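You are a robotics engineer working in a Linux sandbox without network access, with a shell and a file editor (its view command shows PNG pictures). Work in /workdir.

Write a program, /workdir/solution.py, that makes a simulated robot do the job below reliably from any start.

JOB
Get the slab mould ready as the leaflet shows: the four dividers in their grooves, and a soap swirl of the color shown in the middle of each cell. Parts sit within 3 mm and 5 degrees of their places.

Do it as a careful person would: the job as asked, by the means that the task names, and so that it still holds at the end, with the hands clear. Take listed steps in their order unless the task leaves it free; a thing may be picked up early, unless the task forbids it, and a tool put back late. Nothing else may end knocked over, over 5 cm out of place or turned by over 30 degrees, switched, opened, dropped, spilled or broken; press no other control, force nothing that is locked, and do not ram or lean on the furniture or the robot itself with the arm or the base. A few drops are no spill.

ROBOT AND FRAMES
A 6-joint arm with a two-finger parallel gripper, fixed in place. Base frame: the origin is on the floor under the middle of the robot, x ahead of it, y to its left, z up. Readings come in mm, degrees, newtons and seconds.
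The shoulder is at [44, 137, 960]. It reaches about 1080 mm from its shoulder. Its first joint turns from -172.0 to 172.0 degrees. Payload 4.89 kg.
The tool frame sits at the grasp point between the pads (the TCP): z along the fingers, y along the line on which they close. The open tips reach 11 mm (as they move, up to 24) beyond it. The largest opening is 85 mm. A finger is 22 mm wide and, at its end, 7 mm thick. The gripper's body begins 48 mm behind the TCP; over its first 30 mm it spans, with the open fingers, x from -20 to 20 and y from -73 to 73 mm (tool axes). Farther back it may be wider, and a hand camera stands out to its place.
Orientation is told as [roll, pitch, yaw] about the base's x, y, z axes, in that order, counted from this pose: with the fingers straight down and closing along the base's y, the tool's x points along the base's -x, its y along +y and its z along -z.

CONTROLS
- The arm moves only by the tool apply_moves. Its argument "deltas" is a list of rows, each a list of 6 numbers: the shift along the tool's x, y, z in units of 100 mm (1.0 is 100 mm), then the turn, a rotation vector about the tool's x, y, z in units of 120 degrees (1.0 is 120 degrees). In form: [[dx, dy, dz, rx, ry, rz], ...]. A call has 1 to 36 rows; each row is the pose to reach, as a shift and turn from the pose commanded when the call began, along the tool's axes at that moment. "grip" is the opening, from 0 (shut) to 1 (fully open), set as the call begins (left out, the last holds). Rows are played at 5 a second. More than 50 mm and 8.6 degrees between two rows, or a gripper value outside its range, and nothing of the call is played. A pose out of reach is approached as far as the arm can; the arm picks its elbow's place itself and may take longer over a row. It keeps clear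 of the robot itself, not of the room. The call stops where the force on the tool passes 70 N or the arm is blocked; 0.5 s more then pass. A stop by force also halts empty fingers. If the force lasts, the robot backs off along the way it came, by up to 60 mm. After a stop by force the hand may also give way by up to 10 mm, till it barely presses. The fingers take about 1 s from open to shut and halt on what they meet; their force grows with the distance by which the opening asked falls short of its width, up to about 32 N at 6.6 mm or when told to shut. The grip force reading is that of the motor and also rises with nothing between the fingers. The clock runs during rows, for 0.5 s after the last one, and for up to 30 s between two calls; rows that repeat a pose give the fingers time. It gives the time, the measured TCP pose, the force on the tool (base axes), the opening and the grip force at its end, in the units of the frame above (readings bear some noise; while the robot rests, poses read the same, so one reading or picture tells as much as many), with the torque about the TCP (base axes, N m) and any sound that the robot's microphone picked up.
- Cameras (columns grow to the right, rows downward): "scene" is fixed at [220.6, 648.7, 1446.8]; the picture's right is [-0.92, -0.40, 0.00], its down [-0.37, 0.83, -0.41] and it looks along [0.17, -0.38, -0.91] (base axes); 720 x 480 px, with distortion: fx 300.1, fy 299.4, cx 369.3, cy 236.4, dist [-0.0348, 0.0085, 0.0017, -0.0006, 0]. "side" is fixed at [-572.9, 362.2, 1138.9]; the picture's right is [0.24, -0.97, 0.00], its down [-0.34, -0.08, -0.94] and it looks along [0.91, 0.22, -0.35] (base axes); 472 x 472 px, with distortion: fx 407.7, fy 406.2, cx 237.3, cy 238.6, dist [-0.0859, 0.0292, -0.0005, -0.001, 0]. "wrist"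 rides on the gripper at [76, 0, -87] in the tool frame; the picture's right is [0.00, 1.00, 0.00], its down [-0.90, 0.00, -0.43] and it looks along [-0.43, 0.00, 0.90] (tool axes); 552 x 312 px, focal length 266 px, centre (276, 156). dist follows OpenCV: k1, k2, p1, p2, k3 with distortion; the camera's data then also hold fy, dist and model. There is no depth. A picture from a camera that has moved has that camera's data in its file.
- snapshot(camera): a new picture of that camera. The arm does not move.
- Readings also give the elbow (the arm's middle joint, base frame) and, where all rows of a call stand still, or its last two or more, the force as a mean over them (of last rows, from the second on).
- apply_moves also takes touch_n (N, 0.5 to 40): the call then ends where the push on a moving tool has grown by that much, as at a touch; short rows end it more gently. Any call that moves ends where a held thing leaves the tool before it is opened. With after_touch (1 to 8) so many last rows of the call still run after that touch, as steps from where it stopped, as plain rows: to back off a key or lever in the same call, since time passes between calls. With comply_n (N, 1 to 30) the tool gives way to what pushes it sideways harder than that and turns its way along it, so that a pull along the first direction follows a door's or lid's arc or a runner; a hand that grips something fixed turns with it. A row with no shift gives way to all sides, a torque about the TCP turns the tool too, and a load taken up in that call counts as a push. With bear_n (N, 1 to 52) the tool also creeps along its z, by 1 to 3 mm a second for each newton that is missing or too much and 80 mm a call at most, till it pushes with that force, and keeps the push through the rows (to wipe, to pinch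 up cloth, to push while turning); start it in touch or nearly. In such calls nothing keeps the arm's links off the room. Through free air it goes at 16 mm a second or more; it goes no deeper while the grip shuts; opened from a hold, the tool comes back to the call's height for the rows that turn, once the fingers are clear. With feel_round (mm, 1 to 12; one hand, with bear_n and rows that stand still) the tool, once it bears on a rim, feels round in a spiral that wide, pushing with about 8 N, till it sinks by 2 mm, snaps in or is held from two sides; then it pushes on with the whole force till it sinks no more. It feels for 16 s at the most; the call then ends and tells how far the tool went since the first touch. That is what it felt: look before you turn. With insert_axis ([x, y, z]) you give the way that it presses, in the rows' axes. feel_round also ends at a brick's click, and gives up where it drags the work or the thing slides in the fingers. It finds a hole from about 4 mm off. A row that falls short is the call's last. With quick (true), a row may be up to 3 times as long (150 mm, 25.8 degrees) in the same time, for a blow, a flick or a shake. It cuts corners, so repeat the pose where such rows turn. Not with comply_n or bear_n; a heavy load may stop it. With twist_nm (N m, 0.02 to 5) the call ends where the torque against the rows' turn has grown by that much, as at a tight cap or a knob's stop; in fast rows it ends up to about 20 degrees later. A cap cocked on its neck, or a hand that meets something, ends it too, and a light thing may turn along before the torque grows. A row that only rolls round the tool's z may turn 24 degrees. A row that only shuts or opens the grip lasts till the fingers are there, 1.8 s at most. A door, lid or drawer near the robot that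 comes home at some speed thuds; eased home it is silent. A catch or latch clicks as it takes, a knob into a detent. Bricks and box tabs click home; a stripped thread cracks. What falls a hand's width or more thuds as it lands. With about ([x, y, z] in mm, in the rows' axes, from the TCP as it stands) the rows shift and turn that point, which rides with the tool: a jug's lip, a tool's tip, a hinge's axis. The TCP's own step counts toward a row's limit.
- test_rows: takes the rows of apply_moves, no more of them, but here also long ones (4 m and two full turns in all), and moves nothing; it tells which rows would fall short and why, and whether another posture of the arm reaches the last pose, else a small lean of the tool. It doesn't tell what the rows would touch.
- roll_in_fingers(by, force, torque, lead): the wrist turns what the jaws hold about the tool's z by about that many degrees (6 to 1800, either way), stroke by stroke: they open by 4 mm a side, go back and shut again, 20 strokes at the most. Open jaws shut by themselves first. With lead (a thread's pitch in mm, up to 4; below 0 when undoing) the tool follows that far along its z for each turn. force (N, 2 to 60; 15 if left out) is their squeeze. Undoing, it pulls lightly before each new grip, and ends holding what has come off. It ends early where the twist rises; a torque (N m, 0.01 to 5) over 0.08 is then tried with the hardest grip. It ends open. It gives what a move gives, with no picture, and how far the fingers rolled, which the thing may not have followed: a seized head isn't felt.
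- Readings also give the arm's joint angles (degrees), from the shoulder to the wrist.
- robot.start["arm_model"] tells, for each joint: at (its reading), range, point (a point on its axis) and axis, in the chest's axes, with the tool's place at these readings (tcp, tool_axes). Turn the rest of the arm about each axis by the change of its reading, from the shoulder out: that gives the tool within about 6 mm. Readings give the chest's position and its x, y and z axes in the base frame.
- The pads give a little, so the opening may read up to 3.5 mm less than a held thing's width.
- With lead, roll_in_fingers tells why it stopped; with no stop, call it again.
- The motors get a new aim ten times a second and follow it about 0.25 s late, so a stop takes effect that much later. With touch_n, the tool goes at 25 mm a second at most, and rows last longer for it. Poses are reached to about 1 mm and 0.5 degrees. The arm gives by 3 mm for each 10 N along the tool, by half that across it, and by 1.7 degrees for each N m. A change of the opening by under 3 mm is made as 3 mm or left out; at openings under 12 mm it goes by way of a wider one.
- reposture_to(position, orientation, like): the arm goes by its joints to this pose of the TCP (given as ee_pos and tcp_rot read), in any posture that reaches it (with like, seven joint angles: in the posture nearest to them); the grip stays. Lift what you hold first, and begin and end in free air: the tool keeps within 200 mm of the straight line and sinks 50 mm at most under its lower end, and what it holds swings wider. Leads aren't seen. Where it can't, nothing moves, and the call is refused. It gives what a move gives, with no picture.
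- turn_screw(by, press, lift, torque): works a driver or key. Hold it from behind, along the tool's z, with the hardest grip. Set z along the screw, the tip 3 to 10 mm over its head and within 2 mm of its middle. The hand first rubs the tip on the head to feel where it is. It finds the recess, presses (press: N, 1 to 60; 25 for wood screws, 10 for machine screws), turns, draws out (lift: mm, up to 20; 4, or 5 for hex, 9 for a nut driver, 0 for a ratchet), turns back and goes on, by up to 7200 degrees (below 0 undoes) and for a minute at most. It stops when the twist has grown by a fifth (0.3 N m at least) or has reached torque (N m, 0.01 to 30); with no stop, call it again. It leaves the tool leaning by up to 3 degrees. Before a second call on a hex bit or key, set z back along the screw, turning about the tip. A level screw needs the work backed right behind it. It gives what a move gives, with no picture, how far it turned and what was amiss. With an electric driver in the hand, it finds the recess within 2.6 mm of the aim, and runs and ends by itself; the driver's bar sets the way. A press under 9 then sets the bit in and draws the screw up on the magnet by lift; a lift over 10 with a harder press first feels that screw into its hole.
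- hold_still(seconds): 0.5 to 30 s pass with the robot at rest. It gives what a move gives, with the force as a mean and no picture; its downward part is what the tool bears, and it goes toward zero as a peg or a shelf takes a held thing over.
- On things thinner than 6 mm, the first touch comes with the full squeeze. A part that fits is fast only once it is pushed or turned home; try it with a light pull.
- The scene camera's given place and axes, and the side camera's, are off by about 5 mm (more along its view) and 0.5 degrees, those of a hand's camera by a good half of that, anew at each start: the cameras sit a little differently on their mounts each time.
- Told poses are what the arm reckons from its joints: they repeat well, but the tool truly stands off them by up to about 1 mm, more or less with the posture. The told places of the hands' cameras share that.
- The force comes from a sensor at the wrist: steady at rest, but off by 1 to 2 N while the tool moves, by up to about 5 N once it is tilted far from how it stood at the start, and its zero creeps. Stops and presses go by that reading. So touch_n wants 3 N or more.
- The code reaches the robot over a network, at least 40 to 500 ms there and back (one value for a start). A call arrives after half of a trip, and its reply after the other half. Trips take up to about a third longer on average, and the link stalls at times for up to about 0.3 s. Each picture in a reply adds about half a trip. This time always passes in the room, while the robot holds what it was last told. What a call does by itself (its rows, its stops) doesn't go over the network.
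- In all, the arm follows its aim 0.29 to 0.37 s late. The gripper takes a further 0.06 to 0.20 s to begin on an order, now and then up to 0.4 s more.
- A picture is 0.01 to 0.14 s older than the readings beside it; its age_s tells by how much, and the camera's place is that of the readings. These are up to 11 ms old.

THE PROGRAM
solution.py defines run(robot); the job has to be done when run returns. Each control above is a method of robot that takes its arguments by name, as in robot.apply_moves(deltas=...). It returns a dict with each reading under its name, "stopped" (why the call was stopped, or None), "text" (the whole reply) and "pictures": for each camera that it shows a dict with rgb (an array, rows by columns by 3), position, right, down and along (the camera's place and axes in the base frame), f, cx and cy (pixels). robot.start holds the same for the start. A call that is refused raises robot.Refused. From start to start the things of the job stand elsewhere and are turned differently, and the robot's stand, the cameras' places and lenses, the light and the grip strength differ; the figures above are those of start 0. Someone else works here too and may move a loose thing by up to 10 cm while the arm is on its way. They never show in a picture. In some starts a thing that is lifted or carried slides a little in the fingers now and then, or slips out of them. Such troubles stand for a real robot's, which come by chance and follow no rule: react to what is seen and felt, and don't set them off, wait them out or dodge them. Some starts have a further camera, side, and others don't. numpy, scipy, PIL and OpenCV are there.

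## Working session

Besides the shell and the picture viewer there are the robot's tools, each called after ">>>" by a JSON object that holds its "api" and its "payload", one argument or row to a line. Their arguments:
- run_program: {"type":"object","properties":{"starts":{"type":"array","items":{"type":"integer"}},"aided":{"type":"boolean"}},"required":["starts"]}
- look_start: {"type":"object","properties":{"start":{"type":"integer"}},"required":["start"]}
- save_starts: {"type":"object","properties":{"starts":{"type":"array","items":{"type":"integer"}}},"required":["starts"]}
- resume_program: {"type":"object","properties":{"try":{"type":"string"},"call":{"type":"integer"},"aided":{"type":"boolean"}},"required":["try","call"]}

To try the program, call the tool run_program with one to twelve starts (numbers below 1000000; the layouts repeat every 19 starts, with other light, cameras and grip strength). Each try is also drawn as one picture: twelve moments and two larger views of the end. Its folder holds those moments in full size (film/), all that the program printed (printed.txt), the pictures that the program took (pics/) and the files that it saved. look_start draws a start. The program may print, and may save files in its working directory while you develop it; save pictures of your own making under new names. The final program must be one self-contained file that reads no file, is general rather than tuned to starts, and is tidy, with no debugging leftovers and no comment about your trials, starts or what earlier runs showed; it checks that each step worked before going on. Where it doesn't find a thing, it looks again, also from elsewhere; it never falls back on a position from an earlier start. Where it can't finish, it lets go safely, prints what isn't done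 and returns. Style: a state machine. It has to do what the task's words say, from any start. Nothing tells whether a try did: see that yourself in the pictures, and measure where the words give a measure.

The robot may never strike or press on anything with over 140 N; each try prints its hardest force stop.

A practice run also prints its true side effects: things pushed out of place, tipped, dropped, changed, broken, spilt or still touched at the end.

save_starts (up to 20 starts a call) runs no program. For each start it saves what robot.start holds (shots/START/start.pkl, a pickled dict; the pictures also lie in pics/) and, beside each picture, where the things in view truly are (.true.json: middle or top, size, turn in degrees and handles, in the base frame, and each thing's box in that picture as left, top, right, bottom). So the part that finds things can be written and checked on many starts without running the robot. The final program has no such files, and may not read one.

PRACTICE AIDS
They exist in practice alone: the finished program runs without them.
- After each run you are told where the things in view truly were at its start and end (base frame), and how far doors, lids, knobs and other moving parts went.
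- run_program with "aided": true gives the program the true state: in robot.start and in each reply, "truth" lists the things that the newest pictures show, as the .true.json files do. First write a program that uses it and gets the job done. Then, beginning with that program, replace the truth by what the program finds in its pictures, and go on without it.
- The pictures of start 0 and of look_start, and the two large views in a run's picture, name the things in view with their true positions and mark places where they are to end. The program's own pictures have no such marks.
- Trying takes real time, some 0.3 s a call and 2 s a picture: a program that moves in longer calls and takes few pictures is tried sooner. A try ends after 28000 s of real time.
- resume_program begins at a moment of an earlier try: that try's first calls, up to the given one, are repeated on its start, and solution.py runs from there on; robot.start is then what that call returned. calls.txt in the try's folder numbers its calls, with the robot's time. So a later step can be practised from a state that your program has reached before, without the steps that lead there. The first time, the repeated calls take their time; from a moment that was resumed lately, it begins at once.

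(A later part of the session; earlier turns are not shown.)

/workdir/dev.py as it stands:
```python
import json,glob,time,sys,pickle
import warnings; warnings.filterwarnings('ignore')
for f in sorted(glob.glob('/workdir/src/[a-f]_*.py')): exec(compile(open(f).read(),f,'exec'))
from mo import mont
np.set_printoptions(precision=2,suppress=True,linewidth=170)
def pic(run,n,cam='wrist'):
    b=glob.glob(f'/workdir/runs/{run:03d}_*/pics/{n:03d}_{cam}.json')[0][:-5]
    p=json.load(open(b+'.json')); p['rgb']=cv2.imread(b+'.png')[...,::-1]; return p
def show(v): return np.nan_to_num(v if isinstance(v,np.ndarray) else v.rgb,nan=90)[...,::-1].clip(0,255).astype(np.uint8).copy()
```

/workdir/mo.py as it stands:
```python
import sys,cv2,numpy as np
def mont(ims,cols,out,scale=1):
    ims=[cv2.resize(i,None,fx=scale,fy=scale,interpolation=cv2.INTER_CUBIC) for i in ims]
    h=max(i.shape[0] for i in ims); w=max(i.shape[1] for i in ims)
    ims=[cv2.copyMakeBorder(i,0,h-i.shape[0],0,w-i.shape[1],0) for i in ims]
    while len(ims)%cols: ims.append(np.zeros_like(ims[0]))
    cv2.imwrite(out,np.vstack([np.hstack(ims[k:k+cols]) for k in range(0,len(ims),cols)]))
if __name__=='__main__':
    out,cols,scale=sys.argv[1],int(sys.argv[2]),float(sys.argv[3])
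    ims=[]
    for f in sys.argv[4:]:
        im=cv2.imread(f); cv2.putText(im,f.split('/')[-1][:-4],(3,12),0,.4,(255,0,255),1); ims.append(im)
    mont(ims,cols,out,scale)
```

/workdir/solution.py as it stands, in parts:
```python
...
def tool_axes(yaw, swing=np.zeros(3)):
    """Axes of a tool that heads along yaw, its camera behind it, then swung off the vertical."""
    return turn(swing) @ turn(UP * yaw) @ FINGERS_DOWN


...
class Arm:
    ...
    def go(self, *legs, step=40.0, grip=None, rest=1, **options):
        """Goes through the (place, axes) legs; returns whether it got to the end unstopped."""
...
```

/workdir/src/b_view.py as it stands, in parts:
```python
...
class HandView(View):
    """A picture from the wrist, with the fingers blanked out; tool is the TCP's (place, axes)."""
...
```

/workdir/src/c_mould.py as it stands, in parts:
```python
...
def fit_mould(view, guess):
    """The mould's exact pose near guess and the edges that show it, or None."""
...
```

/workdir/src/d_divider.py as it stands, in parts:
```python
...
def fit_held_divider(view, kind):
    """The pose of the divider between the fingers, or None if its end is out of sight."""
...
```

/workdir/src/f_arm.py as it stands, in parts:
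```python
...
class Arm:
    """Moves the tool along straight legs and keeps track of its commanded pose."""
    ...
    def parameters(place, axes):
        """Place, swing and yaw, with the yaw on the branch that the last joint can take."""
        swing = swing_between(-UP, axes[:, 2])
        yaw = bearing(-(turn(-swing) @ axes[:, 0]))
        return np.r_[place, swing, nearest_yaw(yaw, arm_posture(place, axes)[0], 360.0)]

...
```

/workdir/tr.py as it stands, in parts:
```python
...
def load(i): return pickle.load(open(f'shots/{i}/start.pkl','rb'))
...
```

>>> {"api": "run_program", "payload": {
  "starts": [0,1,2],
  "aided": true
}}

```text
start 0: the program ran to its end; ended at 366 s after 258 calls; force stops 0; side effects: none; picture: runs/005_start0/film.png
truly, at the start (base frame, mm): slab mould middle [265.0, 642.0, 758.0], turned 13.0 degrees; long divider middle [-4.0, 547.0, 766.0], turned 80.0 degrees; short divider middle [-102.0, 565.0, 766.0], turned 80.0 degrees; long divider middle [46.0, 538.0, 766.0], turned 80.0 degrees; short divider middle [-53.0, 556.0, 766.0], turned 80.0 degrees; red soap swirl middle [501.0, 591.0, 757.0], turned -115.0 degrees; yellow soap swirl middle [512.0, 652.0, 757.0], turned -41.0 degrees; green soap swirl middle [562.0, 728.0, 757.0], turned -21.0 degrees; yellow soap swirl middle [593.0, 623.0, 757.0], turned 26.0 degrees; green soap swirl middle [627.0, 697.0, 757.0], turned 73.0 degrees; red soap swirl middle [560.0, 556.0, 757.0], turned 120.0 degrees; green soap swirl middle [684.0, 671.0, 757.0], turned 167.0 degrees; red soap swirl middle [621.0, 529.0, 757.0], turned -146.0 degrees; yellow soap swirl middle [657.0, 600.0, 757.0], turned -99.0 degrees
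truly, at the end (base frame, mm): slab mould middle [265.0, 642.0, 758.0], turned 13.0 degrees; long divider middle [257.0, 671.0, 771.0], turned 13.0 degrees; short divider middle [229.0, 634.0, 771.0], turned 104.0 degrees; long divider middle [271.0, 613.0, 771.0], turned 13.0 degrees; short divider middle [300.0, 650.0, 771.0], turned 103.0 degrees; red soap swirl middle [179.0, 682.0, 762.0], turned -54.0 degrees; yellow soap swirl middle [252.0, 696.0, 762.0], turned 18.0 degrees; green soap swirl middle [562.0, 728.0, 757.0], turned -21.0 degrees; yellow soap swirl middle [593.0, 623.0, 757.0], turned 26.0 degrees; green soap swirl middle [627.0, 697.0, 757.0], turned 73.0 degrees; red soap swirl middle [337.0, 658.0, 762.0], turned -175.0 degrees; green soap swirl middle [684.0, 671.0, 757.0], turned 167.0 degrees; red soap swirl middle [278.0, 583.0, 762.0], turned -76.0 degrees; yellow soap swirl middle [657.0, 600.0, 757.0], turned -99.0 degrees; slab mould leaflet middle [270.0, 951.0, 873.0], turned -9.0 degrees; divider board middle [-28.0, 551.0, 749.0], turned -10.0 degrees
0.11 0.03]
  seat depth -0.0 [0.1 0.4 0.6]
STATE inspect 251.0
  look [267.9 628.2 905.2] 85.2
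STATE choose_swirl 252.6
  look [524.1 570.5 929.3] 85.2
  swirls [('red', array([501., 591.])), ('red', array([560., 556.])), ('red', array([621., 529.])), ('yellow', array([512., 652.])), ('green', array([629., 698.])), ('yellow', array([593., 623.])), ('green', array([563., 728.])), ('green', array([685., 670.])), ('yellow', array([657., 599.]))]
STATE choose_swirl 255.3
STATE fetch_swirl 255.3
  look [480.3 571.9 844.2] 60.0
  swirl ('red', array([501.6, 591. , 756.7]), 0.3) [('red soap swirl', [501.0, 591.0, 757.0], 0)]
  grip [501.6 591.  774.7] [ 0.   0.   0.  42.8]
STATE set_swirl 266.2
  look [178.9 683.1 876.8] 29.9
  in hand [ 0.  0. 18.] [-0.4 -0.  18.9] 0.5 29.9
  lowered [ 0.1 -0.1 -0.8] 29.9
STATE inspect 280.1
  look [267.7 627.7 904.9] 85.2
  cell (-74.0, 60.0) red [-0.  -1.1  0.1] 0.3
STATE choose_swirl 281.8
STATE fetch_swirl 281.8
  look [537.4 538.5 844.1] 60.4
  swirl ('red', array([559.9, 556.5, 756.8]), 0.1) [('red soap swirl', [560.0, 556.0, 757.0], 0)]
  grip [559.9 556.5 774.8] [ 0.   0.   0.  37.8]
STATE set_swirl 293.9
  look [336.5 657.9 877.1] 29.6
  in hand [ 0.  0. 18.] [-0.1  0.1 18.6] 1.1 29.6
  lowered [ 0.2 -0.1 -0.2] 29.6
STATE inspect 307.7
  look [267.5 628.5 905.1] 85.2
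  cell (-74.0, 60.0) red [ 0.1 -1.1  0.1] 0.5
  cell (74.0, 0.0) red [ 0.6 -0.8 -0.1] 0.6
STATE choose_swirl 309.4
STATE fetch_swirl 309.4
  look [597.2 513.2 844.4] 60.4
  swirl ('red', array([621.4, 529.4, 756.7]), 0.4) [('red soap swirl', [621.0, 529.0, 757.0], 0)]
  grip [621.4 529.4 774.7] [ 0.   0.   0.  33.4]
STATE set_swirl 321.8
  look [278.1 582.9 877. ] 29.9
  in hand [ 0.  0. 18.] [ 0.3 -0.2 18.3] 0.9 29.9
  lowered [0.  0.1 0.2] 29.9
STATE inspect 335.3
  look [268.  628.  905.2] 85.2
  cell (-74.0, 60.0) red [ 0.  -1.1  0.1] 0.5
  cell (74.0, 0.0) red [ 0.5 -0.6 -0. ] 0.5
  cell (0.0, -60.0) red [-0.5 -0.  -0. ] 2.2
STATE choose_swirl 336.8
STATE fetch_swirl 336.8
  look [492.4 631.8 843.9] 60.4
  swirl ('yellow', array([512.7, 652.2, 756. ]), 1.0) [('yellow soap swirl', [512.0, 652.0, 757.0], 0)]
  grip [512.7 652.2 774. ] [ 0.   0.   0.  45.6]
STATE set_swirl 349.0
  look [250.7 699.6 877. ] 29.9
  in hand [ 0.  0. 18.] [-3.6  0.2 21.1] 0.9 29.9
  lowered [ 0. -0. -4.] 29.9
STATE inspect 363.4
  look [267.3 628.2 904.9] 85.2
  cell (-74.0, 60.0) red [ 0.1 -1.   0.1] 0.9
  cell (0.0, 60.0) yellow [ 1.  -4.5  0.1] 2.6
Not finished: misplaced.

start 1: the program ran to its end; ended at 100 s after 77 calls; force stops 0; side effects: sm long1 is still touched; picture: runs/005_start1/film.png
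truly, at the start (base frame, mm): slab mould middle [360.0, 686.0, 758.0], turned -163.0 degrees; long divider middle [78.0, 643.0, 766.0], turned 84.0 degrees; short divider middle [-22.0, 654.0, 766.0], turned 84.0 degrees; long divider middle [127.0, 637.0, 766.0], turned 84.0 degrees; short divider middle [28.0, 648.0, 766.0], turned 84.0 degrees; red soap swirl middle [594.0, 593.0, 757.0], turned -109.0 degrees; yellow soap swirl middle [613.0, 657.0, 757.0], turned -62.0 degrees; green soap swirl middle [598.0, 724.0, 757.0], turned 54.0 degrees; yellow soap swirl middle [682.0, 633.0, 757.0], turned 32.0 degrees; green soap swirl middle [710.0, 710.0, 757.0], turned 79.0 degrees; red soap swirl middle [655.0, 563.0, 757.0], turned 126.0 degrees; green soap swirl middle [769.0, 688.0, 757.0], turned 173.0 degrees; red soap swirl middle [719.0, 542.0, 757.0], turned -140.0 degrees; yellow soap swirl middle [748.0, 615.0, 757.0], turned -93.0 degrees
truly, at the end (base frame, mm): slab mould middle [360.0, 686.0, 758.0], turned -163.0 degrees; long divider middle [355.0, 714.0, 784.0], turned 16.0 degrees; short divider middle [-22.0, 654.0, 766.0], turned 84.0 degrees; long divider middle [354.0, 715.0, 830.0], turned 17.0 degrees; short divider middle [28.0, 648.0, 766.0], turned 84.0 degrees; red soap swirl middle [594.0, 593.0, 757.0], turned -109.0 degrees; yellow soap swirl middle [613.0, 657.0, 757.0], turned -62.0 degrees; green soap swirl middle [598.0, 724.0, 757.0], turned 54.0 degrees; yellow soap swirl middle [682.0, 633.0, 757.0], turned 32.0 degrees; green soap swirl middle [710.0, 710.0, 757.0], turned 79.0 degrees; red soap swirl middle [655.0, 563.0, 757.0], turned 126.0 degrees; green soap swirl middle [769.0, 688.0, 757.0], turned 173.0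 degrees; red soap swirl middle [719.0, 542.0, 757.0], turned -140.0 degrees; yellow soap swirl middle [748.0, 615.0, 757.0], turned -93.0 degrees; divider board middle [53.0, 645.0, 749.0], turned -6.0 degrees; slab mould leaflet middle [457.0, 1021.0, 873.0], turned -17.0 degrees
 look [320.5 705.5 830. ] 4.0
  held 4.0 (array([-32.2 ,   0.12,   5.  ]), np.float64(-0.11)) [([353.0, 715.0, 805.0], 0)]
  error [0.49 0.22] 0.14
  look [320.1 705.1 830. ] 4.0
  held 4.0 (array([-32.8 ,   0.12,   5.  ]), np.float64(-0.11)) [([352.0, 715.0, 805.0], 0)]
  error [-0.1   0.05] -0.34
  look [320.1 705.2 830. ] 4.0
  held 4.0 (array([-32.5 ,   0.12,   5.  ]), np.float64(-0.1)) [([352.0, 714.0, 805.0], 0)]
  error [-0.45 -0.19] 0.08
  enter True [-2.2  0.3  1.1] [ 0.13 -0.19 -0.02]
  seat depth 8.8 [ 0.9 -0.7  1.7]
STATE inspect 61.2
  look [364.3 673.  905.1] 84.8
STATE fetch_divider 64.8
  look [ 49.2 592.7 958.8] 84.8
  look [127.5 611.9 880.9] 50.0
  divider [131.3 645.7 786.   83.3] [127.82 636.54 786.    83.51]
  look [124.  602.8 791. ] 4.0
  held 4.0 (array([-33.8 ,   0.32,   5.  ]), np.float64(0.1))
STATE seat_divider 79.3
  look [319.7 704.1 881.8] 4.0
  held 4.0 (array([-33.5 ,   0.89,   5.  ]), np.float64(0.2)) [([353.0, 715.0, 784.0], 7), ([352.0, 714.0, 856.0], 0)]
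  error [ 0.17 -0.42] -0.1
  look [319.4 704.4 838.6] 4.0
  held 4.0 (array([-3.21e+01,  3.00e-02,  4.99e+00]), np.float64(-0.21)) [([353.0, 716.0, 784.0], 7), ([352.0, 716.0, 824.0], 7)]
  error [-0.49  1.07] 0.29
  look [320.2 703.4 830. ] 4.0
  held 4.0 (array([-31.  ,  -0.13,   4.99]), np.float64(-0.16)) [([353.0, 715.0, 784.0], 7), ([353.0, 714.0, 824.0], 7)]
  error [-0.84 -0.47] 0.21
  look [320.9 704.  830. ] 4.0
  held 4.0 (array([-31.  ,  -0.51,   4.98]), np.float64(-0.59)) [([353.0, 715.0, 784.0], 7), ([353.0, 715.0, 824.0], 7)]
  error [-0.66 -0.49] 0.28
  look [321.5 704.5 830. ] 4.0
  held 4.0 (array([-31.  ,  -0.4 ,   4.99]), np.float64(-0.47)) [([354.0, 715.0, 784.0], 7), ([353.0, 715.0, 824.0], 7)]
  error [-0.3  -0.39] 0.1
  look [321.7 704.9 830. ] 4.0
  held 4.0 (array([-30.9 ,  -0.1 ,   4.99]), np.float64(-0.4)) [([354.0, 716.0, 784.0], 7), ([353.0, 716.0, 824.0], 7)]
  error [-0.01  1.12] -0.24
  look [322.  703.9 830. ] 4.0
  held 4.0 (array([-30.6 ,  -0.51,   4.98]), np.float64(-0.6)) [([354.0, 716.0, 784.0], 7), ([354.0, 715.0, 824.0], 7)]
  error [ 0.04 -0.33] -0.08
  enter False [  3.3   1.  -17. ] [-0.14 -0.06 -0.07]
STATE seat_divider 95.7
  look [319.2 704.9 881.9] 4.0
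  held 4.0 (array([-30.  ,  -0.24,   4.99]), np.float64(-0.1)) [([351.0, 716.0, 844.0], 8), ([351.0, 715.0, 884.0], 7)]
  error [-2.91  0.12] -0.03
  look [321.8 705.7 829.8] 4.0
  held 4.0 None [([355.0, 714.0, 784.0], 10), ([354.0, 715.0, 830.0], 3)]
Not finished: no end.

start 2: the program ran to its end; ended at 386 s after 233 calls; force stops 0; side effects: none; picture: runs/005_start2/film.png
truly, at the start (base frame, mm): slab mould middle [367.0, 693.0, 758.0], turned 0.0 degrees; long divider middle [85.0, 590.0, 766.0], turned 82.0 degrees; short divider middle [-14.0, 604.0, 766.0], turned 82.0 degrees; long divider middle [135.0, 583.0, 766.0], turned 82.0 degrees; short divider middle [36.0, 597.0, 766.0], turned 82.0 degrees; red soap swirl middle [562.0, 581.0, 757.0], turned 78.0 degrees; yellow soap swirl middle [571.0, 635.0, 757.0], turned -42.0 degrees; green soap swirl middle [570.0, 718.0, 757.0], turned 5.0 degrees; yellow soap swirl middle [643.0, 637.0, 757.0], turned 52.0 degrees; green soap swirl middle [642.0, 719.0, 757.0], turned 99.0 degrees; red soap swirl middle [642.0, 562.0, 757.0], turned 146.0 degrees; green soap swirl middle [728.0, 714.0, 757.0], turned -136.0 degrees; red soap swirl middle [710.0, 564.0, 757.0], turned -120.0 degrees; yellow soap swirl middle [733.0, 640.0, 757.0], turned -81.0 degrees; divider board middle [61.0, 593.0, 749.0], turned -8.0 degrees
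truly, at the end (base frame, mm): slab mould middle [367.0, 693.0, 758.0], turned 0.0 degrees; long divider middle [366.0, 723.0, 771.0], turned 0.0 degrees; short divider middle [329.0, 694.0, 771.0], turned 90.0 degrees; long divider middle [367.0, 663.0, 771.0], turned 0.0 degrees; short divider middle [404.0, 694.0, 771.0], turned 91.0 degrees; red soap swirl middle [292.0, 753.0, 762.0], turned 119.0 degrees; yellow soap swirl middle [366.0, 753.0, 762.0], turned 7.0 degrees; green soap swirl middle [440.0, 754.0, 762.0], turned 49.0 degrees; yellow soap swirl middle [292.0, 693.0, 762.0], turned 104.0 degrees; green soap swirl middle [642.0, 719.0, 757.0], turned 99.0 degrees; red soap swirl middle [440.0, 693.0, 762.0], turned -157.0 degrees; green soap swirl middle [728.0, 714.0, 757.0], turned -136.0 degrees; red soap swirl middle [366.0, 633.0, 762.0], turned -62.0 degrees; yellow soap swirl middle [733.0, 640.0, 757.0], turned -81.0 degrees
 757.0], 0)]
  grip [710.2 565.  774.2] [ 0.   0.   0.  32.1]
STATE set_swirl 283.6
  look [366.4 633.6 876.9] 29.5
  in hand [ 0.  0. 18.] [ 0.4 -0.3 17.5] 1.2 29.5
  lowered [-0.1 -0.2 -0.8] 29.5
STATE inspect 297.7
  look [366.4 680.2 905.2] 85.2
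  cell (-74.0, 60.0) red [-0.1  0.7 -0.1] 0.4
  cell (0.0, 60.0) yellow [-0.4  0.1  0. ] 1.2
  cell (74.0, 0.0) red [ 0.  -0.2 -0.1] 0.4
  cell (0.0, -60.0) red [-0.4 -0.7  0. ] 0.8
STATE choose_swirl 299.3
STATE fetch_swirl 299.3
  look [621.2 619.4 844.2] 60.5
  swirl ('yellow', array([643.9, 637.4, 756.1]), 0.1) [('yellow soap swirl', [643.0, 637.0, 757.0], 0), ('swirl board', [641.0, 640.0, 743.0], 0)]
  grip [643.9 637.4 774.1] [ 0.   0.   0.  38.6]
STATE set_swirl 311.4
  look [292.1 692.9 876.8] 30.0
  in hand [ 0.  0. 18.] [ 1.  -0.3 17.6] 0.9 30.0
  lowered [0.  0.  0.3] 30.0
STATE inspect 324.9
  look [366.6 679.9 905.1] 85.2
  cell (-74.0, 60.0) red [-0.1  0.7 -0.1] 0.1
  cell (0.0, 60.0) yellow [-0.2  0.1 -0.1] 0.9
  cell (-74.0, 0.0) yellow [-0.5  0.4 -0.2] 0.9
  cell (74.0, 0.0) red [-0.  -0.3 -0.2] 0.4
  cell (0.0, -60.0) red [-0.5 -0.5  0. ] 0.6
STATE choose_swirl 326.6
STATE fetch_swirl 326.6
  look [550.1 697.6 844.2] 60.5
  swirl ('green', array([570.3, 718.4, 756.8]), 0.3) [('green soap swirl', [570.0, 718.0, 757.0], 0)]
  grip [570.3 718.4 774.8] [ 0.   0.   0.  45.9]
STATE set_swirl 338.6
  look [439.9 754.  877.1] 30.0
  in hand [ 0.  0. 18.] [ 0.1 -0.2 19. ] 0.6 30.0
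  lowered [ 0.1  0.1 -0.7] 30.0
STATE inspect 352.5
  look [366.5 679.8 905.4] 85.2
STATE fetch_divider 354.3
  look [ 55.7 539.2 959.1] 85.2
  look [-13.6 550.3 959.3] 85.2
  look [124.8 528.3 959.1] 85.2
  look [ 302.8  471.  1060.1] 85.2
  look [ 505.8  286.8 1060.1] 85.2
  look [  34.4  529.1 1060. ] 85.2
  look [ 589.2   25.3 1059.7] 85.2
  travel stopped time: 380.7
ee_pos: [202.3, 224.7, 1059.9]
tcp_rot: [-0.3, 0.1, 45.3]
ft_force: [-0.4, -0.4, -0.1]
torque: [0.08, -0.03, 0.0]
grip_width: 85.2
grasp_force: 0.1
joint angles: [27.7, -38.0, 0.0, 127.0, 89.0, 90.3, -17.7]
elbow: [-175.0, -114.9, 1294.8]
out of reach, approached as far as the arm can: row 11 (row 11: the arm would meet the robot's body; short by 4.0 mm and 0.0 degrees)
joints allow a turn about the tool's z of: [190.0, -150.0]
chest position: [-0.0, 0.1, 959.9]
chest axes: [[1.0, 0.0001, 0.0], [-0.0001, 1.0, 0.0], [0.0, 0.0, 1.0]]
  look [ 202.3  224.7 1059.9] 85.2
  look [ 529.7 -243.9 1056.1] 85.2
Not finished: the board with the dividers was not found.
```

```bash
cd /workdir; head -40 runs/005_start1/printed.txt; ls runs/005_start1/pics | grep png | tr '\n' ' '; echo;  ls runs/005_start2/pics | grep png | tr '\n' ' '; echo; ls runs/005_start0/pics | grep png | tr '\n' ' '; grep -h -E "enter|seat depth|calibrated" runs/005_start*/printed.txt
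```

```text
STATE survey 0.0
  look [ 294.7  585.8 1060.2] 85.2
STATE calibrate_camera 4.7
  look [310.  754.7 973.8] 85.2
  look [319.  673.5 864. ] 85.2
  look [356.8 601.5 973.9] 85.2
  look [341.1 735.7 873.8] 85.2
  look [372.  634.7 874. ] 85.2
  calibrated [ 2.19  1.62 -8.41  0.38  0.06  0.17] [360.56 685.96 777.    16.78] 0.21 [0.94290125 0.9832718  1.0873351 ]
STATE inspect 19.2
  look [364.5 673.1 905.1] 85.2
STATE fetch_divider 20.7
  look [ 49.4 592.8 958.9] 85.2
  look [ 76.2 617.4 880.8] 50.4
  divider [ 80.1 651.  786.   83.3] [ 77.84 642.35 786.    83.58]
  look [ 74.  608.6 791. ] 4.0
  held 4.0 (array([-33.  ,   0.18,   5.  ]), np.float64(0.01))
STATE seat_divider 35.2
  look [319.8 704.1 882.2] 4.0
  held 4.0 (array([-33.  ,   0.05,   5.  ]), np.float64(-0.14)) [([352.0, 713.0, 857.0], 0)]
  error [ 0.19 -1.45] 0.21
  look [319.1 705.1 830.2] 4.0
  held 4.0 (array([-32.9 ,   0.06,   5.  ]), np.float64(-0.14)) [([351.0, 714.0, 805.0], 0)]
  error [-0.76 -0.08] 0.18
  look [319.8 705.3 830. ] 4.0
  held 4.0 (array([-32.7 ,   0.07,   5.  ]), np.float64(-0.14)) [([352.0, 715.0, 805.0], 0)]
  error [0.09 0.79] -0.34
  look [319.9 704.7 830. ] 4.0
  held 4.0 (array([-32.6,   0.1,   5. ]), np.float64(-0.12)) [([352.0, 714.0, 805.0], 0)]
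  error [-0.33 -0.37] 0.1
  look [320.2 705.1 830. ] 4.0
  held 4.0 (array([-32.5,   0.1,   5. ]), np.float64(-0.12)) [([352.0, 714.0, 805.0], 0)]
  error [-0.43 -0.37] 0.1
  look [320.5 705.5 830. ] 4.0
  held 4.0 (array([-32.2 ,   0.12,   5.  ]), np.float64(-0.11)) [([353.0, 715.0, 805.0], 0)]
  error [0.49 0.22] 0.14
  look [320.1 705.1 830. ] 4.0
  held 4.0 (array([-32.8 ,   0.12,   5.  ]), np.float64(-0.11)) [([352.0, 715.0, 805.0], 0)]
  error [-0.1   0.05] -0.34
  look [320.1 705.2 830. ] 4.0
000_scene.png 000_side.png 000_wrist.png 002_wrist.png 005_wrist.png 007_wrist.png 009_wrist.png 012_wrist.png 015_wrist.png 017_wrist.png 019_wrist.png 022_wrist.png 027_wrist.png 031_wrist.png 033_wrist.png 035_wrist.png 038_wrist.png 040_wrist.png 042_wrist.png 044_wrist.png 047_wrist.png 057_wrist.png 059_wrist.png 061_wrist.png 067_wrist.png 071_wrist.png 073_wrist.png 075_wrist.png 078_wrist.png 080_wrist.png 082_wrist.png 084_wrist.png 089_wrist.png 091_wrist.png 092_scene.png 093_side.png 
000_scene.png 000_side.png 000_wrist.png 002_wrist.png 005_wrist.png 007_wrist.png 009_wrist.png 012_wrist.png 015_wrist.png 017_wrist.png 020_wrist.png 022_wrist.png 027_wrist.png 031_wrist.png 033_wrist.png 035_wrist.png 038_wrist.png 040_wrist.png 049_wrist.png 051_wrist.png 053_wrist.png 059_wrist.png 063_wrist.png 065_wrist.png 067_wrist.png 070_wrist.png 078_wrist.png 080_wrist.png 082_wrist.png 087_wrist.png 091_wrist.png 093_wrist.png 096_wrist.png 098_wrist.png 100_wrist.png 102_wrist.png 104_wrist.png 107_wrist.png 115_wrist.png 118_wrist.png 120_wrist.png 125_wrist.png 128_wrist.png 130_wrist.png 133_wrist.png 135_wrist.png 137_wrist.png 144_wrist.png 146_wrist.png 149_wrist.png 156_wrist.png 164_wrist.png 166_wrist.png 173_wrist.png 181_wrist.png 183_wrist.png 190_wrist.png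 198_wrist.png 200_wrist.png 207_wrist.png 215_wrist.png 217_wrist.png 223_wrist.png 231_wrist.png 233_wrist.png 240_wrist.png 248_wrist.png 250_wrist.png 252_wrist.png 254_wrist.png 255_scene.png 256_side.png 258_wrist.png 260_wrist.png 262_wrist.png 264_wrist.png 267_wrist.png 269_wrist.png 270_scene.png 271_side.png 
000_scene.png 000_side.png 000_wrist.png 003_wrist.png 005_wrist.png 007_wrist.png 010_wrist.png 012_wrist.png 015_wrist.png 017_wrist.png 020_wrist.png 022_wrist.png 027_wrist.png 031_wrist.png 033_wrist.png 035_wrist.png 038_wrist.png 040_wrist.png 042_wrist.png 044_wrist.png 047_wrist.png 053_wrist.png 055_wrist.png 057_wrist.png 060_wrist.png 062_wrist.png 064_wrist.png 066_wrist.png 069_wrist.png 075_wrist.png 077_wrist.png 079_wrist.png 082_wrist.png 084_wrist.png 086_wrist.png 088_wrist.png 091_wrist.png 097_wrist.png 099_wrist.png 102_wrist.png 104_wrist.png 106_wrist.png 108_wrist.png 111_wrist.png 113_wrist.png 122_wrist.png 125_wrist.png 127_wrist.png 132_wrist.png 136_wrist.png 138_wrist.png 140_wrist.png 142_wrist.png 144_wrist.png 147_wrist.png 149_wrist.png 151_wrist.png 160_wrist.png 162_wrist.png 164_wrist.png 169_wrist.png 172_wrist.png 175_wrist.png 177_wrist.png 179_wrist.png 181_wrist.png 183_wrist.png 185_wrist.png 187_wrist.png 196_wrist.png 198_wrist.png 200_wrist.png 205_wrist.png 208_wrist.png 210_wrist.png 212_wrist.png 215_wrist.png 217_wrist.png 219_wrist.png 226_wrist.png 228_wrist.png 230_wrist.png 237_wrist.png 245_wrist.png 247_wrist.png 254_wrist.png 261_wrist.png 263_wrist.png 270_wrist.png 278_wrist.png 280_wrist.png 287_wrist.png 294_wrist.png 295_scene.png 296_side.png   calibrated [-3.41  0.27 -0.98  0.21 -0.    0.1 ] [264.81 641.43 777.    13.05] 0.17 [0.9578861 0.9749428 1.0821649]
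  enter False [-0.1 -0.4  0.7] [-0.06  0.03 -0.02]
  enter False [-0.1  0.2  1.1] [0.03 0.04 0.02]
  enter False [ 0.8 -1.1  1.1] [-0.16  0.11  0.  ]
  enter True [ 0.2 -0.5  0.7] [ 0.02 -0.01  0.02]
  seat depth 0.2 [0.4 0.1 0.7]
  enter True [-0.5 -0.3  1.1] [-0.02 -0.11 -0.01]
  seat depth 0.3 [ 0.5  0.3 -0.2]
  enter True [0.3 0.3 1. ] [0.   0.04 0.04]
  seat depth -0.2 [-0.1  0.   0.6]
  enter True [-0.4  0.6  1.2] [0.08 0.11 0.03]
  seat depth -0.0 [0.1 0.4 0.6]
  calibrated [ 2.19  1.62 -8.41  0.38  0.06  0.17] [360.56 685.96 777.    16.78] 0.21 [0.94290125 0.9832718  1.0873351 ]
  enter True [-2.2  0.3  1.1] [ 0.13 -0.19 -0.02]
  seat depth 8.8 [ 0.9 -0.7  1.7]
  enter False [  3.3   1.  -17. ] [-0.14 -0.06 -0.07]
  calibrated [ 1.33 -0.97  1.72 -0.3   0.02 -0.14] [3.6641e+02 6.9375e+02 7.7700e+02 4.4000e-01] 0.25 [0.92489755 0.9766242  1.1200184 ]
  enter True [-0.2 -0.4  0.1] [-0.06 -0.05 -0.02]
  seat depth 0.3 [-0.4 -0.3 -0.2]
  enter True [0.  0.1 0. ] [0. 0. 0.]
  seat depth 0.2 [-0.9 -0.2  0.7]
  enter True [ 0.1 -0.2  0.4] [ 0.01 -0.05  0.01]
  seat depth 0.1 [-0.6 -0.2  0.4]
  enter True [-0.1  0.1  0.4] [ 0.01  0.02 -0.01]
  seat depth 0.1 [-0.5 -0.8  0.8]
```

```bash
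cd /workdir; sed -n 28,56p runs/005_start1/calls.txt | cut -c1-260; cat > t1.py <<'E'
from dev import *
mount=np.array([2.19,1.62,-8.41,0.38,0.06,0.17]); bal=np.array([0.943,0.983,1.087],np.float32); mould=np.array([360.56,685.96,777,16.78])
for n in (31,33,35,38,40,42,44,47):
    v=HandView(pic(5,n) if 0 else (lambda b:(lambda p:(p.update(rgb=cv2.imread(b+'.png')[...,::-1]),p)[1])(json.load(open(b+'.json'))))(f'runs/005_start1/pics/{n:03d}_wrist'),mount,bal,4,4)
    f=fit_mould(v,mould); h=fit_held_divider(v,'long')
    print(n,v.tool[0],Arm.parameters(*v.tool)[3:],f[0],len(f[1].points),h)
E
python3 t1.py; python3 mo.py v/a.png 2 1.6 runs/005_start1/pics/0{22,27,47,57}_wrist.png
```

```text
28 41.9 s apply_moves
29 42.0 s snapshot
30 43.4 s apply_moves
31 43.5 s snapshot
32 44.9 s apply_moves
33 45.0 s snapshot
34 46.4 s apply_moves
35 46.5 s snapshot
36 47.9 s apply_moves
37 47.9 s snapshot
38 49.4 s apply_moves
39 49.4 s snapshot
40 50.8 s apply_moves
41 54.4 s apply_moves
42 57.6 s apply_moves
43 59.7 s apply_moves
44 61.2 s apply_moves
45 64.8 s apply_moves
46 64.8 s snapshot
47 67.7 s apply_moves
48 67.7 s snapshot
49 69.3 s apply_moves
50 69.4 s snapshot
51 71.8 s apply_moves
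52 74.7 s apply_moves
53 77.2 s apply_moves
54 77.3 s snapshot
55 79.3 s apply_moves
56 82.4 s apply_moves
31 [320.7  703.82 882.46] [ 0.11 -0.01  0.   16.68] [360.37 686.02 777.08  16.75] 233 [352.3  713.35 877.48  16.54]
33 [319.49 704.83 830.47] [ 0.11 -0.02  0.   16.76] [360.38 686.02 777.32  16.79] 200 [350.98 714.37 825.5   16.62]
35 [320.35 705.75 830.23] [ 0.11  0.01  0.   17.24] [360.36 686.07 777.17  16.76] 169 [351.56 715.51 825.25  17.11]
38 [320.4  704.93 830.2 ] [ 0.11  0.03  0.   16.76] [360.43 686.21 777.17  16.73] 184 [351.59 714.42 825.2   16.63]
40 [320.4  704.92 830.2 ] [ 0.11  0.03  0.   16.76] [360.42 686.22 777.18  16.73] 184 [351.49 714.39 825.2   16.64]
42 [321.41 705.8  830.  ] [ 0.11  0.03  0.   16.74] [360.45 686.18 777.11  16.77] 168 [352.21 715.19 825.    16.64]
44 [320.33 704.87 830.12] [ 0.14  0.03  0.   17.23] [360.39 686.05 777.2   16.78] 176 [351.63 714.7  825.13  17.12]
47 [320.38 704.83 829.88] [ 0.13  0.05  0.   16.74] [360.45 685.97 777.15  16.72] 183 [351.47 714.31 824.87  16.64]
```

View /workdir/v/a.png

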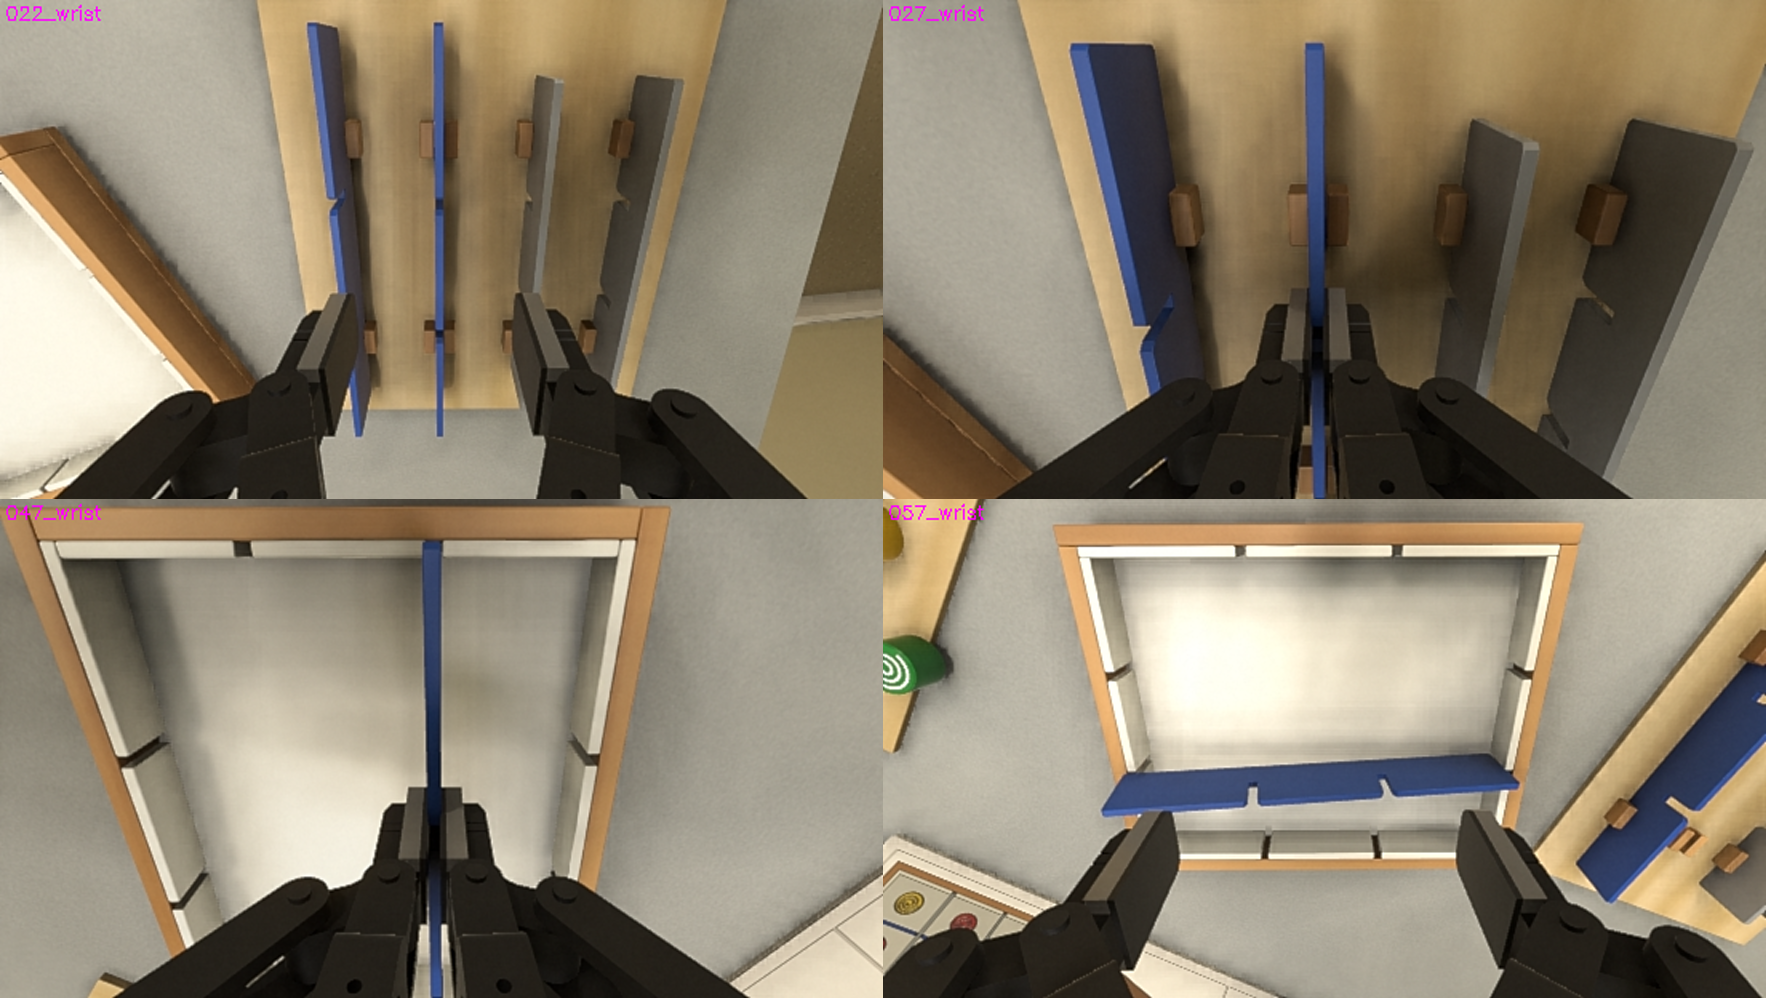

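```bash
cd /workdir; cat src/[a-f]_*.py > solution.py; cat >> solution.py <<'E'

def run(robot):
    np.set_printoptions(precision=2,suppress=True,linewidth=170)
    arm=Arm(robot)
    arm.go((np.array([320.,600,950]),tool_axes(16.7)))
    def rep(tag,r):
        print(tag,r['ee_pos'],r['tcp_rot'],np.array(r['joint_angles']) if 'joint_angles' in r else '')
    print(arm.reply.keys())
    for name,row in (('x',[.002,0,0,0,0,0]),('z',[0,0,.002,0,0,0]),('yaw',[0,0,0,0,0,.1/120]),('roll',[0,0,0,.1/120,0,0])):
        for k in range(12):
            rep(name,robot.apply_moves(deltas=[row,row]))
    for k in range(10):
        rep('about',robot.apply_moves(deltas=[[0,0,0,0,0,.1/120]]*2,about=[100,0,0]))
    for k in range(8):
        rep('touch',robot.apply_moves(deltas=[[.002,0,0,0,0,0]]*2,touch_n=5))
    for k in range(8):
        rep('comply',robot.apply_moves(deltas=[[.002,0,0,0,0,0]]*2,comply_n=5))
E
```

```text
(no output)
```

>>> {"api": "run_program", "payload": {
  "starts": [1],
  "aided": true
}}

```text
start 1: the program ran to its end; ended at 86 s after 75 calls; force stops 0; side effects: none; picture: runs/006_start1/film.png
truly, at the start (base frame, mm): slab mould middle [360.0, 686.0, 758.0], turned -163.0 degrees; long divider middle [78.0, 643.0, 766.0], turned 84.0 degrees; short divider middle [-22.0, 654.0, 766.0], turned 84.0 degrees; long divider middle [127.0, 637.0, 766.0], turned 84.0 degrees; short divider middle [28.0, 648.0, 766.0], turned 84.0 degrees; red soap swirl middle [594.0, 593.0, 757.0], turned -109.0 degrees; yellow soap swirl middle [613.0, 657.0, 757.0], turned -62.0 degrees; green soap swirl middle [598.0, 724.0, 757.0], turned 54.0 degrees; yellow soap swirl middle [682.0, 633.0, 757.0], turned 32.0 degrees; green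 soap swirl middle [710.0, 710.0, 757.0], turned 79.0 degrees; red soap swirl middle [655.0, 563.0, 757.0], turned 126.0 degrees; green soap swirl middle [769.0, 688.0, 757.0], turned 173.0 degrees; red soap swirl middle [719.0, 542.0, 757.0], turned -140.0 degrees; yellow soap swirl middle [748.0, 615.0, 757.0], turned -93.0 degrees
truly, at the end (base frame, mm): slab mould middle [360.0, 686.0, 758.0], turned -163.0 degrees; long divider middle [78.0, 643.0, 766.0], turned 84.0 degrees; short divider middle [-22.0, 654.0, 766.0], turned 84.0 degrees; long divider middle [127.0, 637.0, 766.0], turned 84.0 degrees; short divider middle [28.0, 648.0, 766.0], turned 84.0 degrees; red soap swirl middle [594.0, 593.0, 757.0], turned -109.0 degrees; yellow soap swirl middle [613.0, 657.0, 757.0], turned -62.0 degrees; green soap swirl middle [598.0, 724.0, 757.0], turned 54.0 degrees; yellow soap swirl middle [682.0, 633.0, 757.0], turned 32.0 degrees; green soap swirl middle [710.0, 710.0, 757.0], turned 79.0 degrees; red soap swirl middle [655.0, 563.0, 757.0], turned 126.0 degrees; green soap swirl middle [769.0, 688.0, 757.0], turned 173.0 degrees; red soap swirl middle [719.0, 542.0, 757.0], turned -140.0 degrees; yellow soap swirl middle [748.0, 615.0, 757.0], turned -93.0 degrees; divider board middle [53.0, 645.0, 749.0], turned -6.0 degrees; swirl board middle [682.0, 637.0, 743.0], turned -19.0 degrees
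.2, 947.9] [-0.1, -0.2, 16.7] 
z [317.9, 599.2, 948.0] [-0.1, -0.2, 16.7] 
z [317.9, 599.2, 948.0] [-0.1, -0.2, 16.7] 
z [317.9, 599.2, 948.0] [-0.1, -0.2, 16.7] 
yaw [317.9, 599.2, 948.0] [-0.1, -0.2, 16.7] 
yaw [317.9, 599.2, 948.0] [-0.1, -0.2, 16.7] 
yaw [317.9, 599.2, 948.0] [-0.1, -0.2, 16.7] 
yaw [317.9, 599.2, 948.0] [-0.1, -0.2, 16.2] 
yaw [317.9, 599.2, 948.0] [-0.1, -0.2, 16.2] 
yaw [317.9, 599.2, 948.0] [-0.1, -0.2, 16.2] 
yaw [317.9, 599.2, 948.0] [-0.1, -0.2, 16.2] 
yaw [317.9, 599.2, 948.0] [-0.1, -0.2, 16.2] 
yaw [318.0, 599.2, 948.0] [-0.1, -0.2, 15.7] 
yaw [318.0, 599.2, 948.0] [-0.1, -0.2, 15.7] 
yaw [318.0, 599.2, 948.0] [-0.1, -0.2, 15.7] 
yaw [318.0, 599.2, 948.0] [-0.1, -0.2, 15.7] 
roll [318.0, 599.2, 948.0] [-0.1, -0.2, 15.7] 
roll [318.0, 599.2, 948.0] [-0.1, -0.2, 15.7] 
roll [318.0, 599.2, 948.0] [-0.1, -0.2, 15.7] 
roll [318.0, 599.3, 948.0] [-0.5, 0.0, 15.7] 
roll [318.0, 599.3, 948.0] [-0.5, 0.0, 15.7] 
roll [318.0, 599.3, 948.0] [-0.5, 0.0, 15.7] 
roll [318.0, 599.3, 948.0] [-0.5, 0.0, 15.7] 
roll [318.0, 599.3, 948.0] [-0.5, 0.0, 15.7] 
roll [318.0, 599.3, 948.0] [-0.5, 0.0, 15.7] 
roll [317.9, 599.3, 948.0] [-1.0, 0.1, 15.7] 
roll [318.0, 599.3, 948.0] [-1.0, 0.1, 15.7] 
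roll [318.0, 599.3, 948.0] [-1.0, 0.1, 15.7] 
about [318.0, 599.3, 948.0] [-1.0, 0.1, 15.7] 
about [318.0, 599.4, 947.0] [-1.0, 0.1, 15.2] 
about [318.0, 599.5, 948.1] [-1.0, 0.1, 15.2] 
about [318.0, 599.5, 948.1] [-1.0, 0.1, 15.2] 
about [318.0, 598.6, 947.9] [-1.0, 0.1, 15.2] 
about [318.0, 598.6, 948.0] [-1.0, 0.1, 15.2] 
about [317.9, 597.7, 947.8] [-1.0, 0.1, 14.7] 
about [317.9, 597.7, 947.7] [-1.0, 0.1, 14.7] 
about [317.9, 597.7, 947.7] [-1.0, 0.1, 14.7] 
about [317.9, 597.7, 947.7] [-1.0, 0.1, 14.7] 
touch [317.9, 597.7, 947.7] [-1.0, 0.1, 14.7] 
touch [317.9, 597.7, 947.7] [-1.0, 0.1, 14.7] 
touch [317.9, 597.7, 947.7] [-1.0, 0.1, 14.7] 
touch [317.0, 597.7, 947.7] [-1.0, 0.1, 14.7] 
touch [317.1, 597.7, 947.5] [-1.0, 0.1, 14.7] 
touch [317.1, 597.7, 947.6] [-1.0, 0.1, 14.7] 
touch [317.1, 597.7, 947.6] [-1.0, 0.1, 14.7] 
touch [316.2, 597.8, 947.8] [-1.0, 0.1, 14.7] 
comply [316.2, 597.7, 947.8] [-1.0, 0.1, 14.7] 
comply [316.2, 597.7, 947.8] [-1.0, 0.1, 14.7] 
comply [316.3, 597.7, 947.8] [-1.0, 0.1, 14.7] 
comply [315.3, 597.2, 948.1] [-1.0, 0.1, 14.7] 
comply [315.5, 597.2, 948.0] [-1.0, 0.1, 14.7] 
comply [315.5, 597.2, 948.0] [-1.0, 0.1, 14.7] 
comply [315.5, 597.2, 948.0] [-1.0, 0.1, 14.7] 
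comply [314.8, 597.2, 948.0] [-1.0, 0.1, 14.7]
```

```bash
cd /workdir; cat runs/006_start1/printed.txt | cut -c1-200
```

```text
dict_keys(['stopped', 'text', 'time', 'ee_pos', 'tcp_rot', 'ft_force', 'torque', 'grip_width', 'grasp_force', 'joint angles', 'elbow', "joints allow a turn about the tool's z of", 'chest position', 'c
x [319.5, 599.9, 950.1] [-0.1, -0.2, 16.7] 
x [319.5, 599.9, 950.1] [-0.1, -0.2, 16.7] 
x [319.5, 599.9, 950.1] [-0.1, -0.2, 16.7] 
x [319.5, 599.9, 950.1] [-0.1, -0.2, 16.7] 
x [318.3, 600.0, 950.2] [-0.1, -0.2, 16.7] 
x [318.3, 600.0, 950.2] [-0.1, -0.2, 16.7] 
x [318.3, 600.0, 950.2] [-0.1, -0.2, 16.7] 
x [318.3, 600.0, 950.2] [-0.1, -0.2, 16.7] 
x [318.3, 600.0, 950.2] [-0.1, -0.2, 16.7] 
x [318.0, 599.3, 950.2] [-0.1, -0.2, 16.7] 
x [318.0, 599.3, 950.1] [-0.1, -0.2, 16.7] 
x [318.0, 599.3, 950.1] [-0.1, -0.2, 16.7] 
z [318.0, 599.3, 950.1] [-0.1, -0.2, 16.7] 
z [318.0, 599.3, 950.1] [-0.1, -0.2, 16.7] 
z [318.0, 599.3, 950.1] [-0.1, -0.2, 16.7] 
z [317.9, 599.2, 949.0] [-0.1, -0.2, 16.7] 
z [317.9, 599.2, 949.0] [-0.1, -0.2, 16.7] 
z [317.9, 599.2, 949.0] [-0.1, -0.2, 16.7] 
z [317.9, 599.2, 949.0] [-0.1, -0.2, 16.7] 
z [317.9, 599.2, 949.0] [-0.1, -0.2, 16.7] 
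z [317.9, 599.2, 947.9] [-0.1, -0.2, 16.7] 
z [317.9, 599.2, 948.0] [-0.1, -0.2, 16.7] 
z [317.9, 599.2, 948.0] [-0.1, -0.2, 16.7] 
z [317.9, 599.2, 948.0] [-0.1, -0.2, 16.7] 
yaw [317.9, 599.2, 948.0] [-0.1, -0.2, 16.7] 
yaw [317.9, 599.2, 948.0] [-0.1, -0.2, 16.7] 
yaw [317.9, 599.2, 948.0] [-0.1, -0.2, 16.7] 
yaw [317.9, 599.2, 948.0] [-0.1, -0.2, 16.2] 
yaw [317.9, 599.2, 948.0] [-0.1, -0.2, 16.2] 
yaw [317.9, 599.2, 948.0] [-0.1, -0.2, 16.2] 
yaw [317.9, 599.2, 948.0] [-0.1, -0.2, 16.2] 
yaw [317.9, 599.2, 948.0] [-0.1, -0.2, 16.2] 
yaw [318.0, 599.2, 948.0] [-0.1, -0.2, 15.7] 
yaw [318.0, 599.2, 948.0] [-0.1, -0.2, 15.7] 
yaw [318.0, 599.2, 948.0] [-0.1, -0.2, 15.7] 
yaw [318.0, 599.2, 948.0] [-0.1, -0.2, 15.7] 
roll [318.0, 599.2, 948.0] [-0.1, -0.2, 15.7] 
roll [318.0, 599.2, 948.0] [-0.1, -0.2, 15.7] 
roll [318.0, 599.2, 948.0] [-0.1, -0.2, 15.7] 
roll [318.0, 599.3, 948.0] [-0.5, 0.0, 15.7] 
roll [318.0, 599.3, 948.0] [-0.5, 0.0, 15.7] 
roll [318.0, 599.3, 948.0] [-0.5, 0.0, 15.7] 
roll [318.0, 599.3, 948.0] [-0.5, 0.0, 15.7] 
roll [318.0, 599.3, 948.0] [-0.5, 0.0, 15.7] 
roll [318.0, 599.3, 948.0] [-0.5, 0.0, 15.7] 
roll [317.9, 599.3, 948.0] [-1.0, 0.1, 15.7] 
roll [318.0, 599.3, 948.0] [-1.0, 0.1, 15.7] 
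roll [318.0, 599.3, 948.0] [-1.0, 0.1, 15.7] 
about [318.0, 599.3, 948.0] [-1.0, 0.1, 15.7] 
about [318.0, 599.4, 947.0] [-1.0, 0.1, 15.2] 
about [318.0, 599.5, 948.1] [-1.0, 0.1, 15.2] 
about [318.0, 599.5, 948.1] [-1.0, 0.1, 15.2] 
about [318.0, 598.6, 947.9] [-1.0, 0.1, 15.2] 
about [318.0, 598.6, 948.0] [-1.0, 0.1, 15.2] 
about [317.9, 597.7, 947.8] [-1.0, 0.1, 14.7] 
about [317.9, 597.7, 947.7] [-1.0, 0.1, 14.7] 
about [317.9, 597.7, 947.7] [-1.0, 0.1, 14.7] 
about [317.9, 597.7, 947.7] [-1.0, 0.1, 14.7] 
touch [317.9, 597.7, 947.7] [-1.0, 0.1, 14.7] 
touch [317.9, 597.7, 947.7] [-1.0, 0.1, 14.7] 
touch [317.9, 597.7, 947.7] [-1.0, 0.1, 14.7] 
touch [317.0, 597.7, 947.7] [-1.0, 0.1, 14.7] 
touch [317.1, 597.7, 947.5] [-1.0, 0.1, 14.7] 
touch [317.1, 597.7, 947.6] [-1.0, 0.1, 14.7] 
touch [317.1, 597.7, 947.6] [-1.0, 0.1, 14.7] 
touch [316.2, 597.8, 947.8] [-1.0, 0.1, 14.7] 
comply [316.2, 597.7, 947.8] [-1.0, 0.1, 14.7] 
comply [316.2, 597.7, 947.8] [-1.0, 0.1, 14.7] 
comply [316.3, 597.7, 947.8] [-1.0, 0.1, 14.7] 
comply [315.3, 597.2, 948.1] [-1.0, 0.1, 14.7] 
comply [315.5, 597.2, 948.0] [-1.0, 0.1, 14.7] 
comply [315.5, 597.2, 948.0] [-1.0, 0.1, 14.7] 
comply [315.5, 597.2, 948.0] [-1.0, 0.1, 14.7] 
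comply [314.8, 597.2, 948.0] [-1.0, 0.1, 14.7] 
```

```bash
cd /workdir; python3 mo.py v/a.png 2 1.6 runs/005_start2/pics/{233,248}_wrist.png runs/005_start0/pics/{287,294}_wrist.png
python3 - <<'E'
import re
s=open('/workdir/dev.py').read()
s=s.replace("""def pic(run,n,cam='wrist'):
    b=glob.glob(f'/workdir/runs/{run:03d}_*/pics/{n:03d}_{cam}.json')[0][:-5]""","""def pic(run,n,cam='wrist'):
    d=f'{run:03d}_*' if isinstance(run,int) else f'{run[0]:03d}_start{run[1]}'
    b=glob.glob(f'/workdir/runs/{d}/pics/{n:03d}_{cam}.json')[0][:-5]""")
open('/workdir/dev.py','w').write(s)
E
```

```text
(no output)
```

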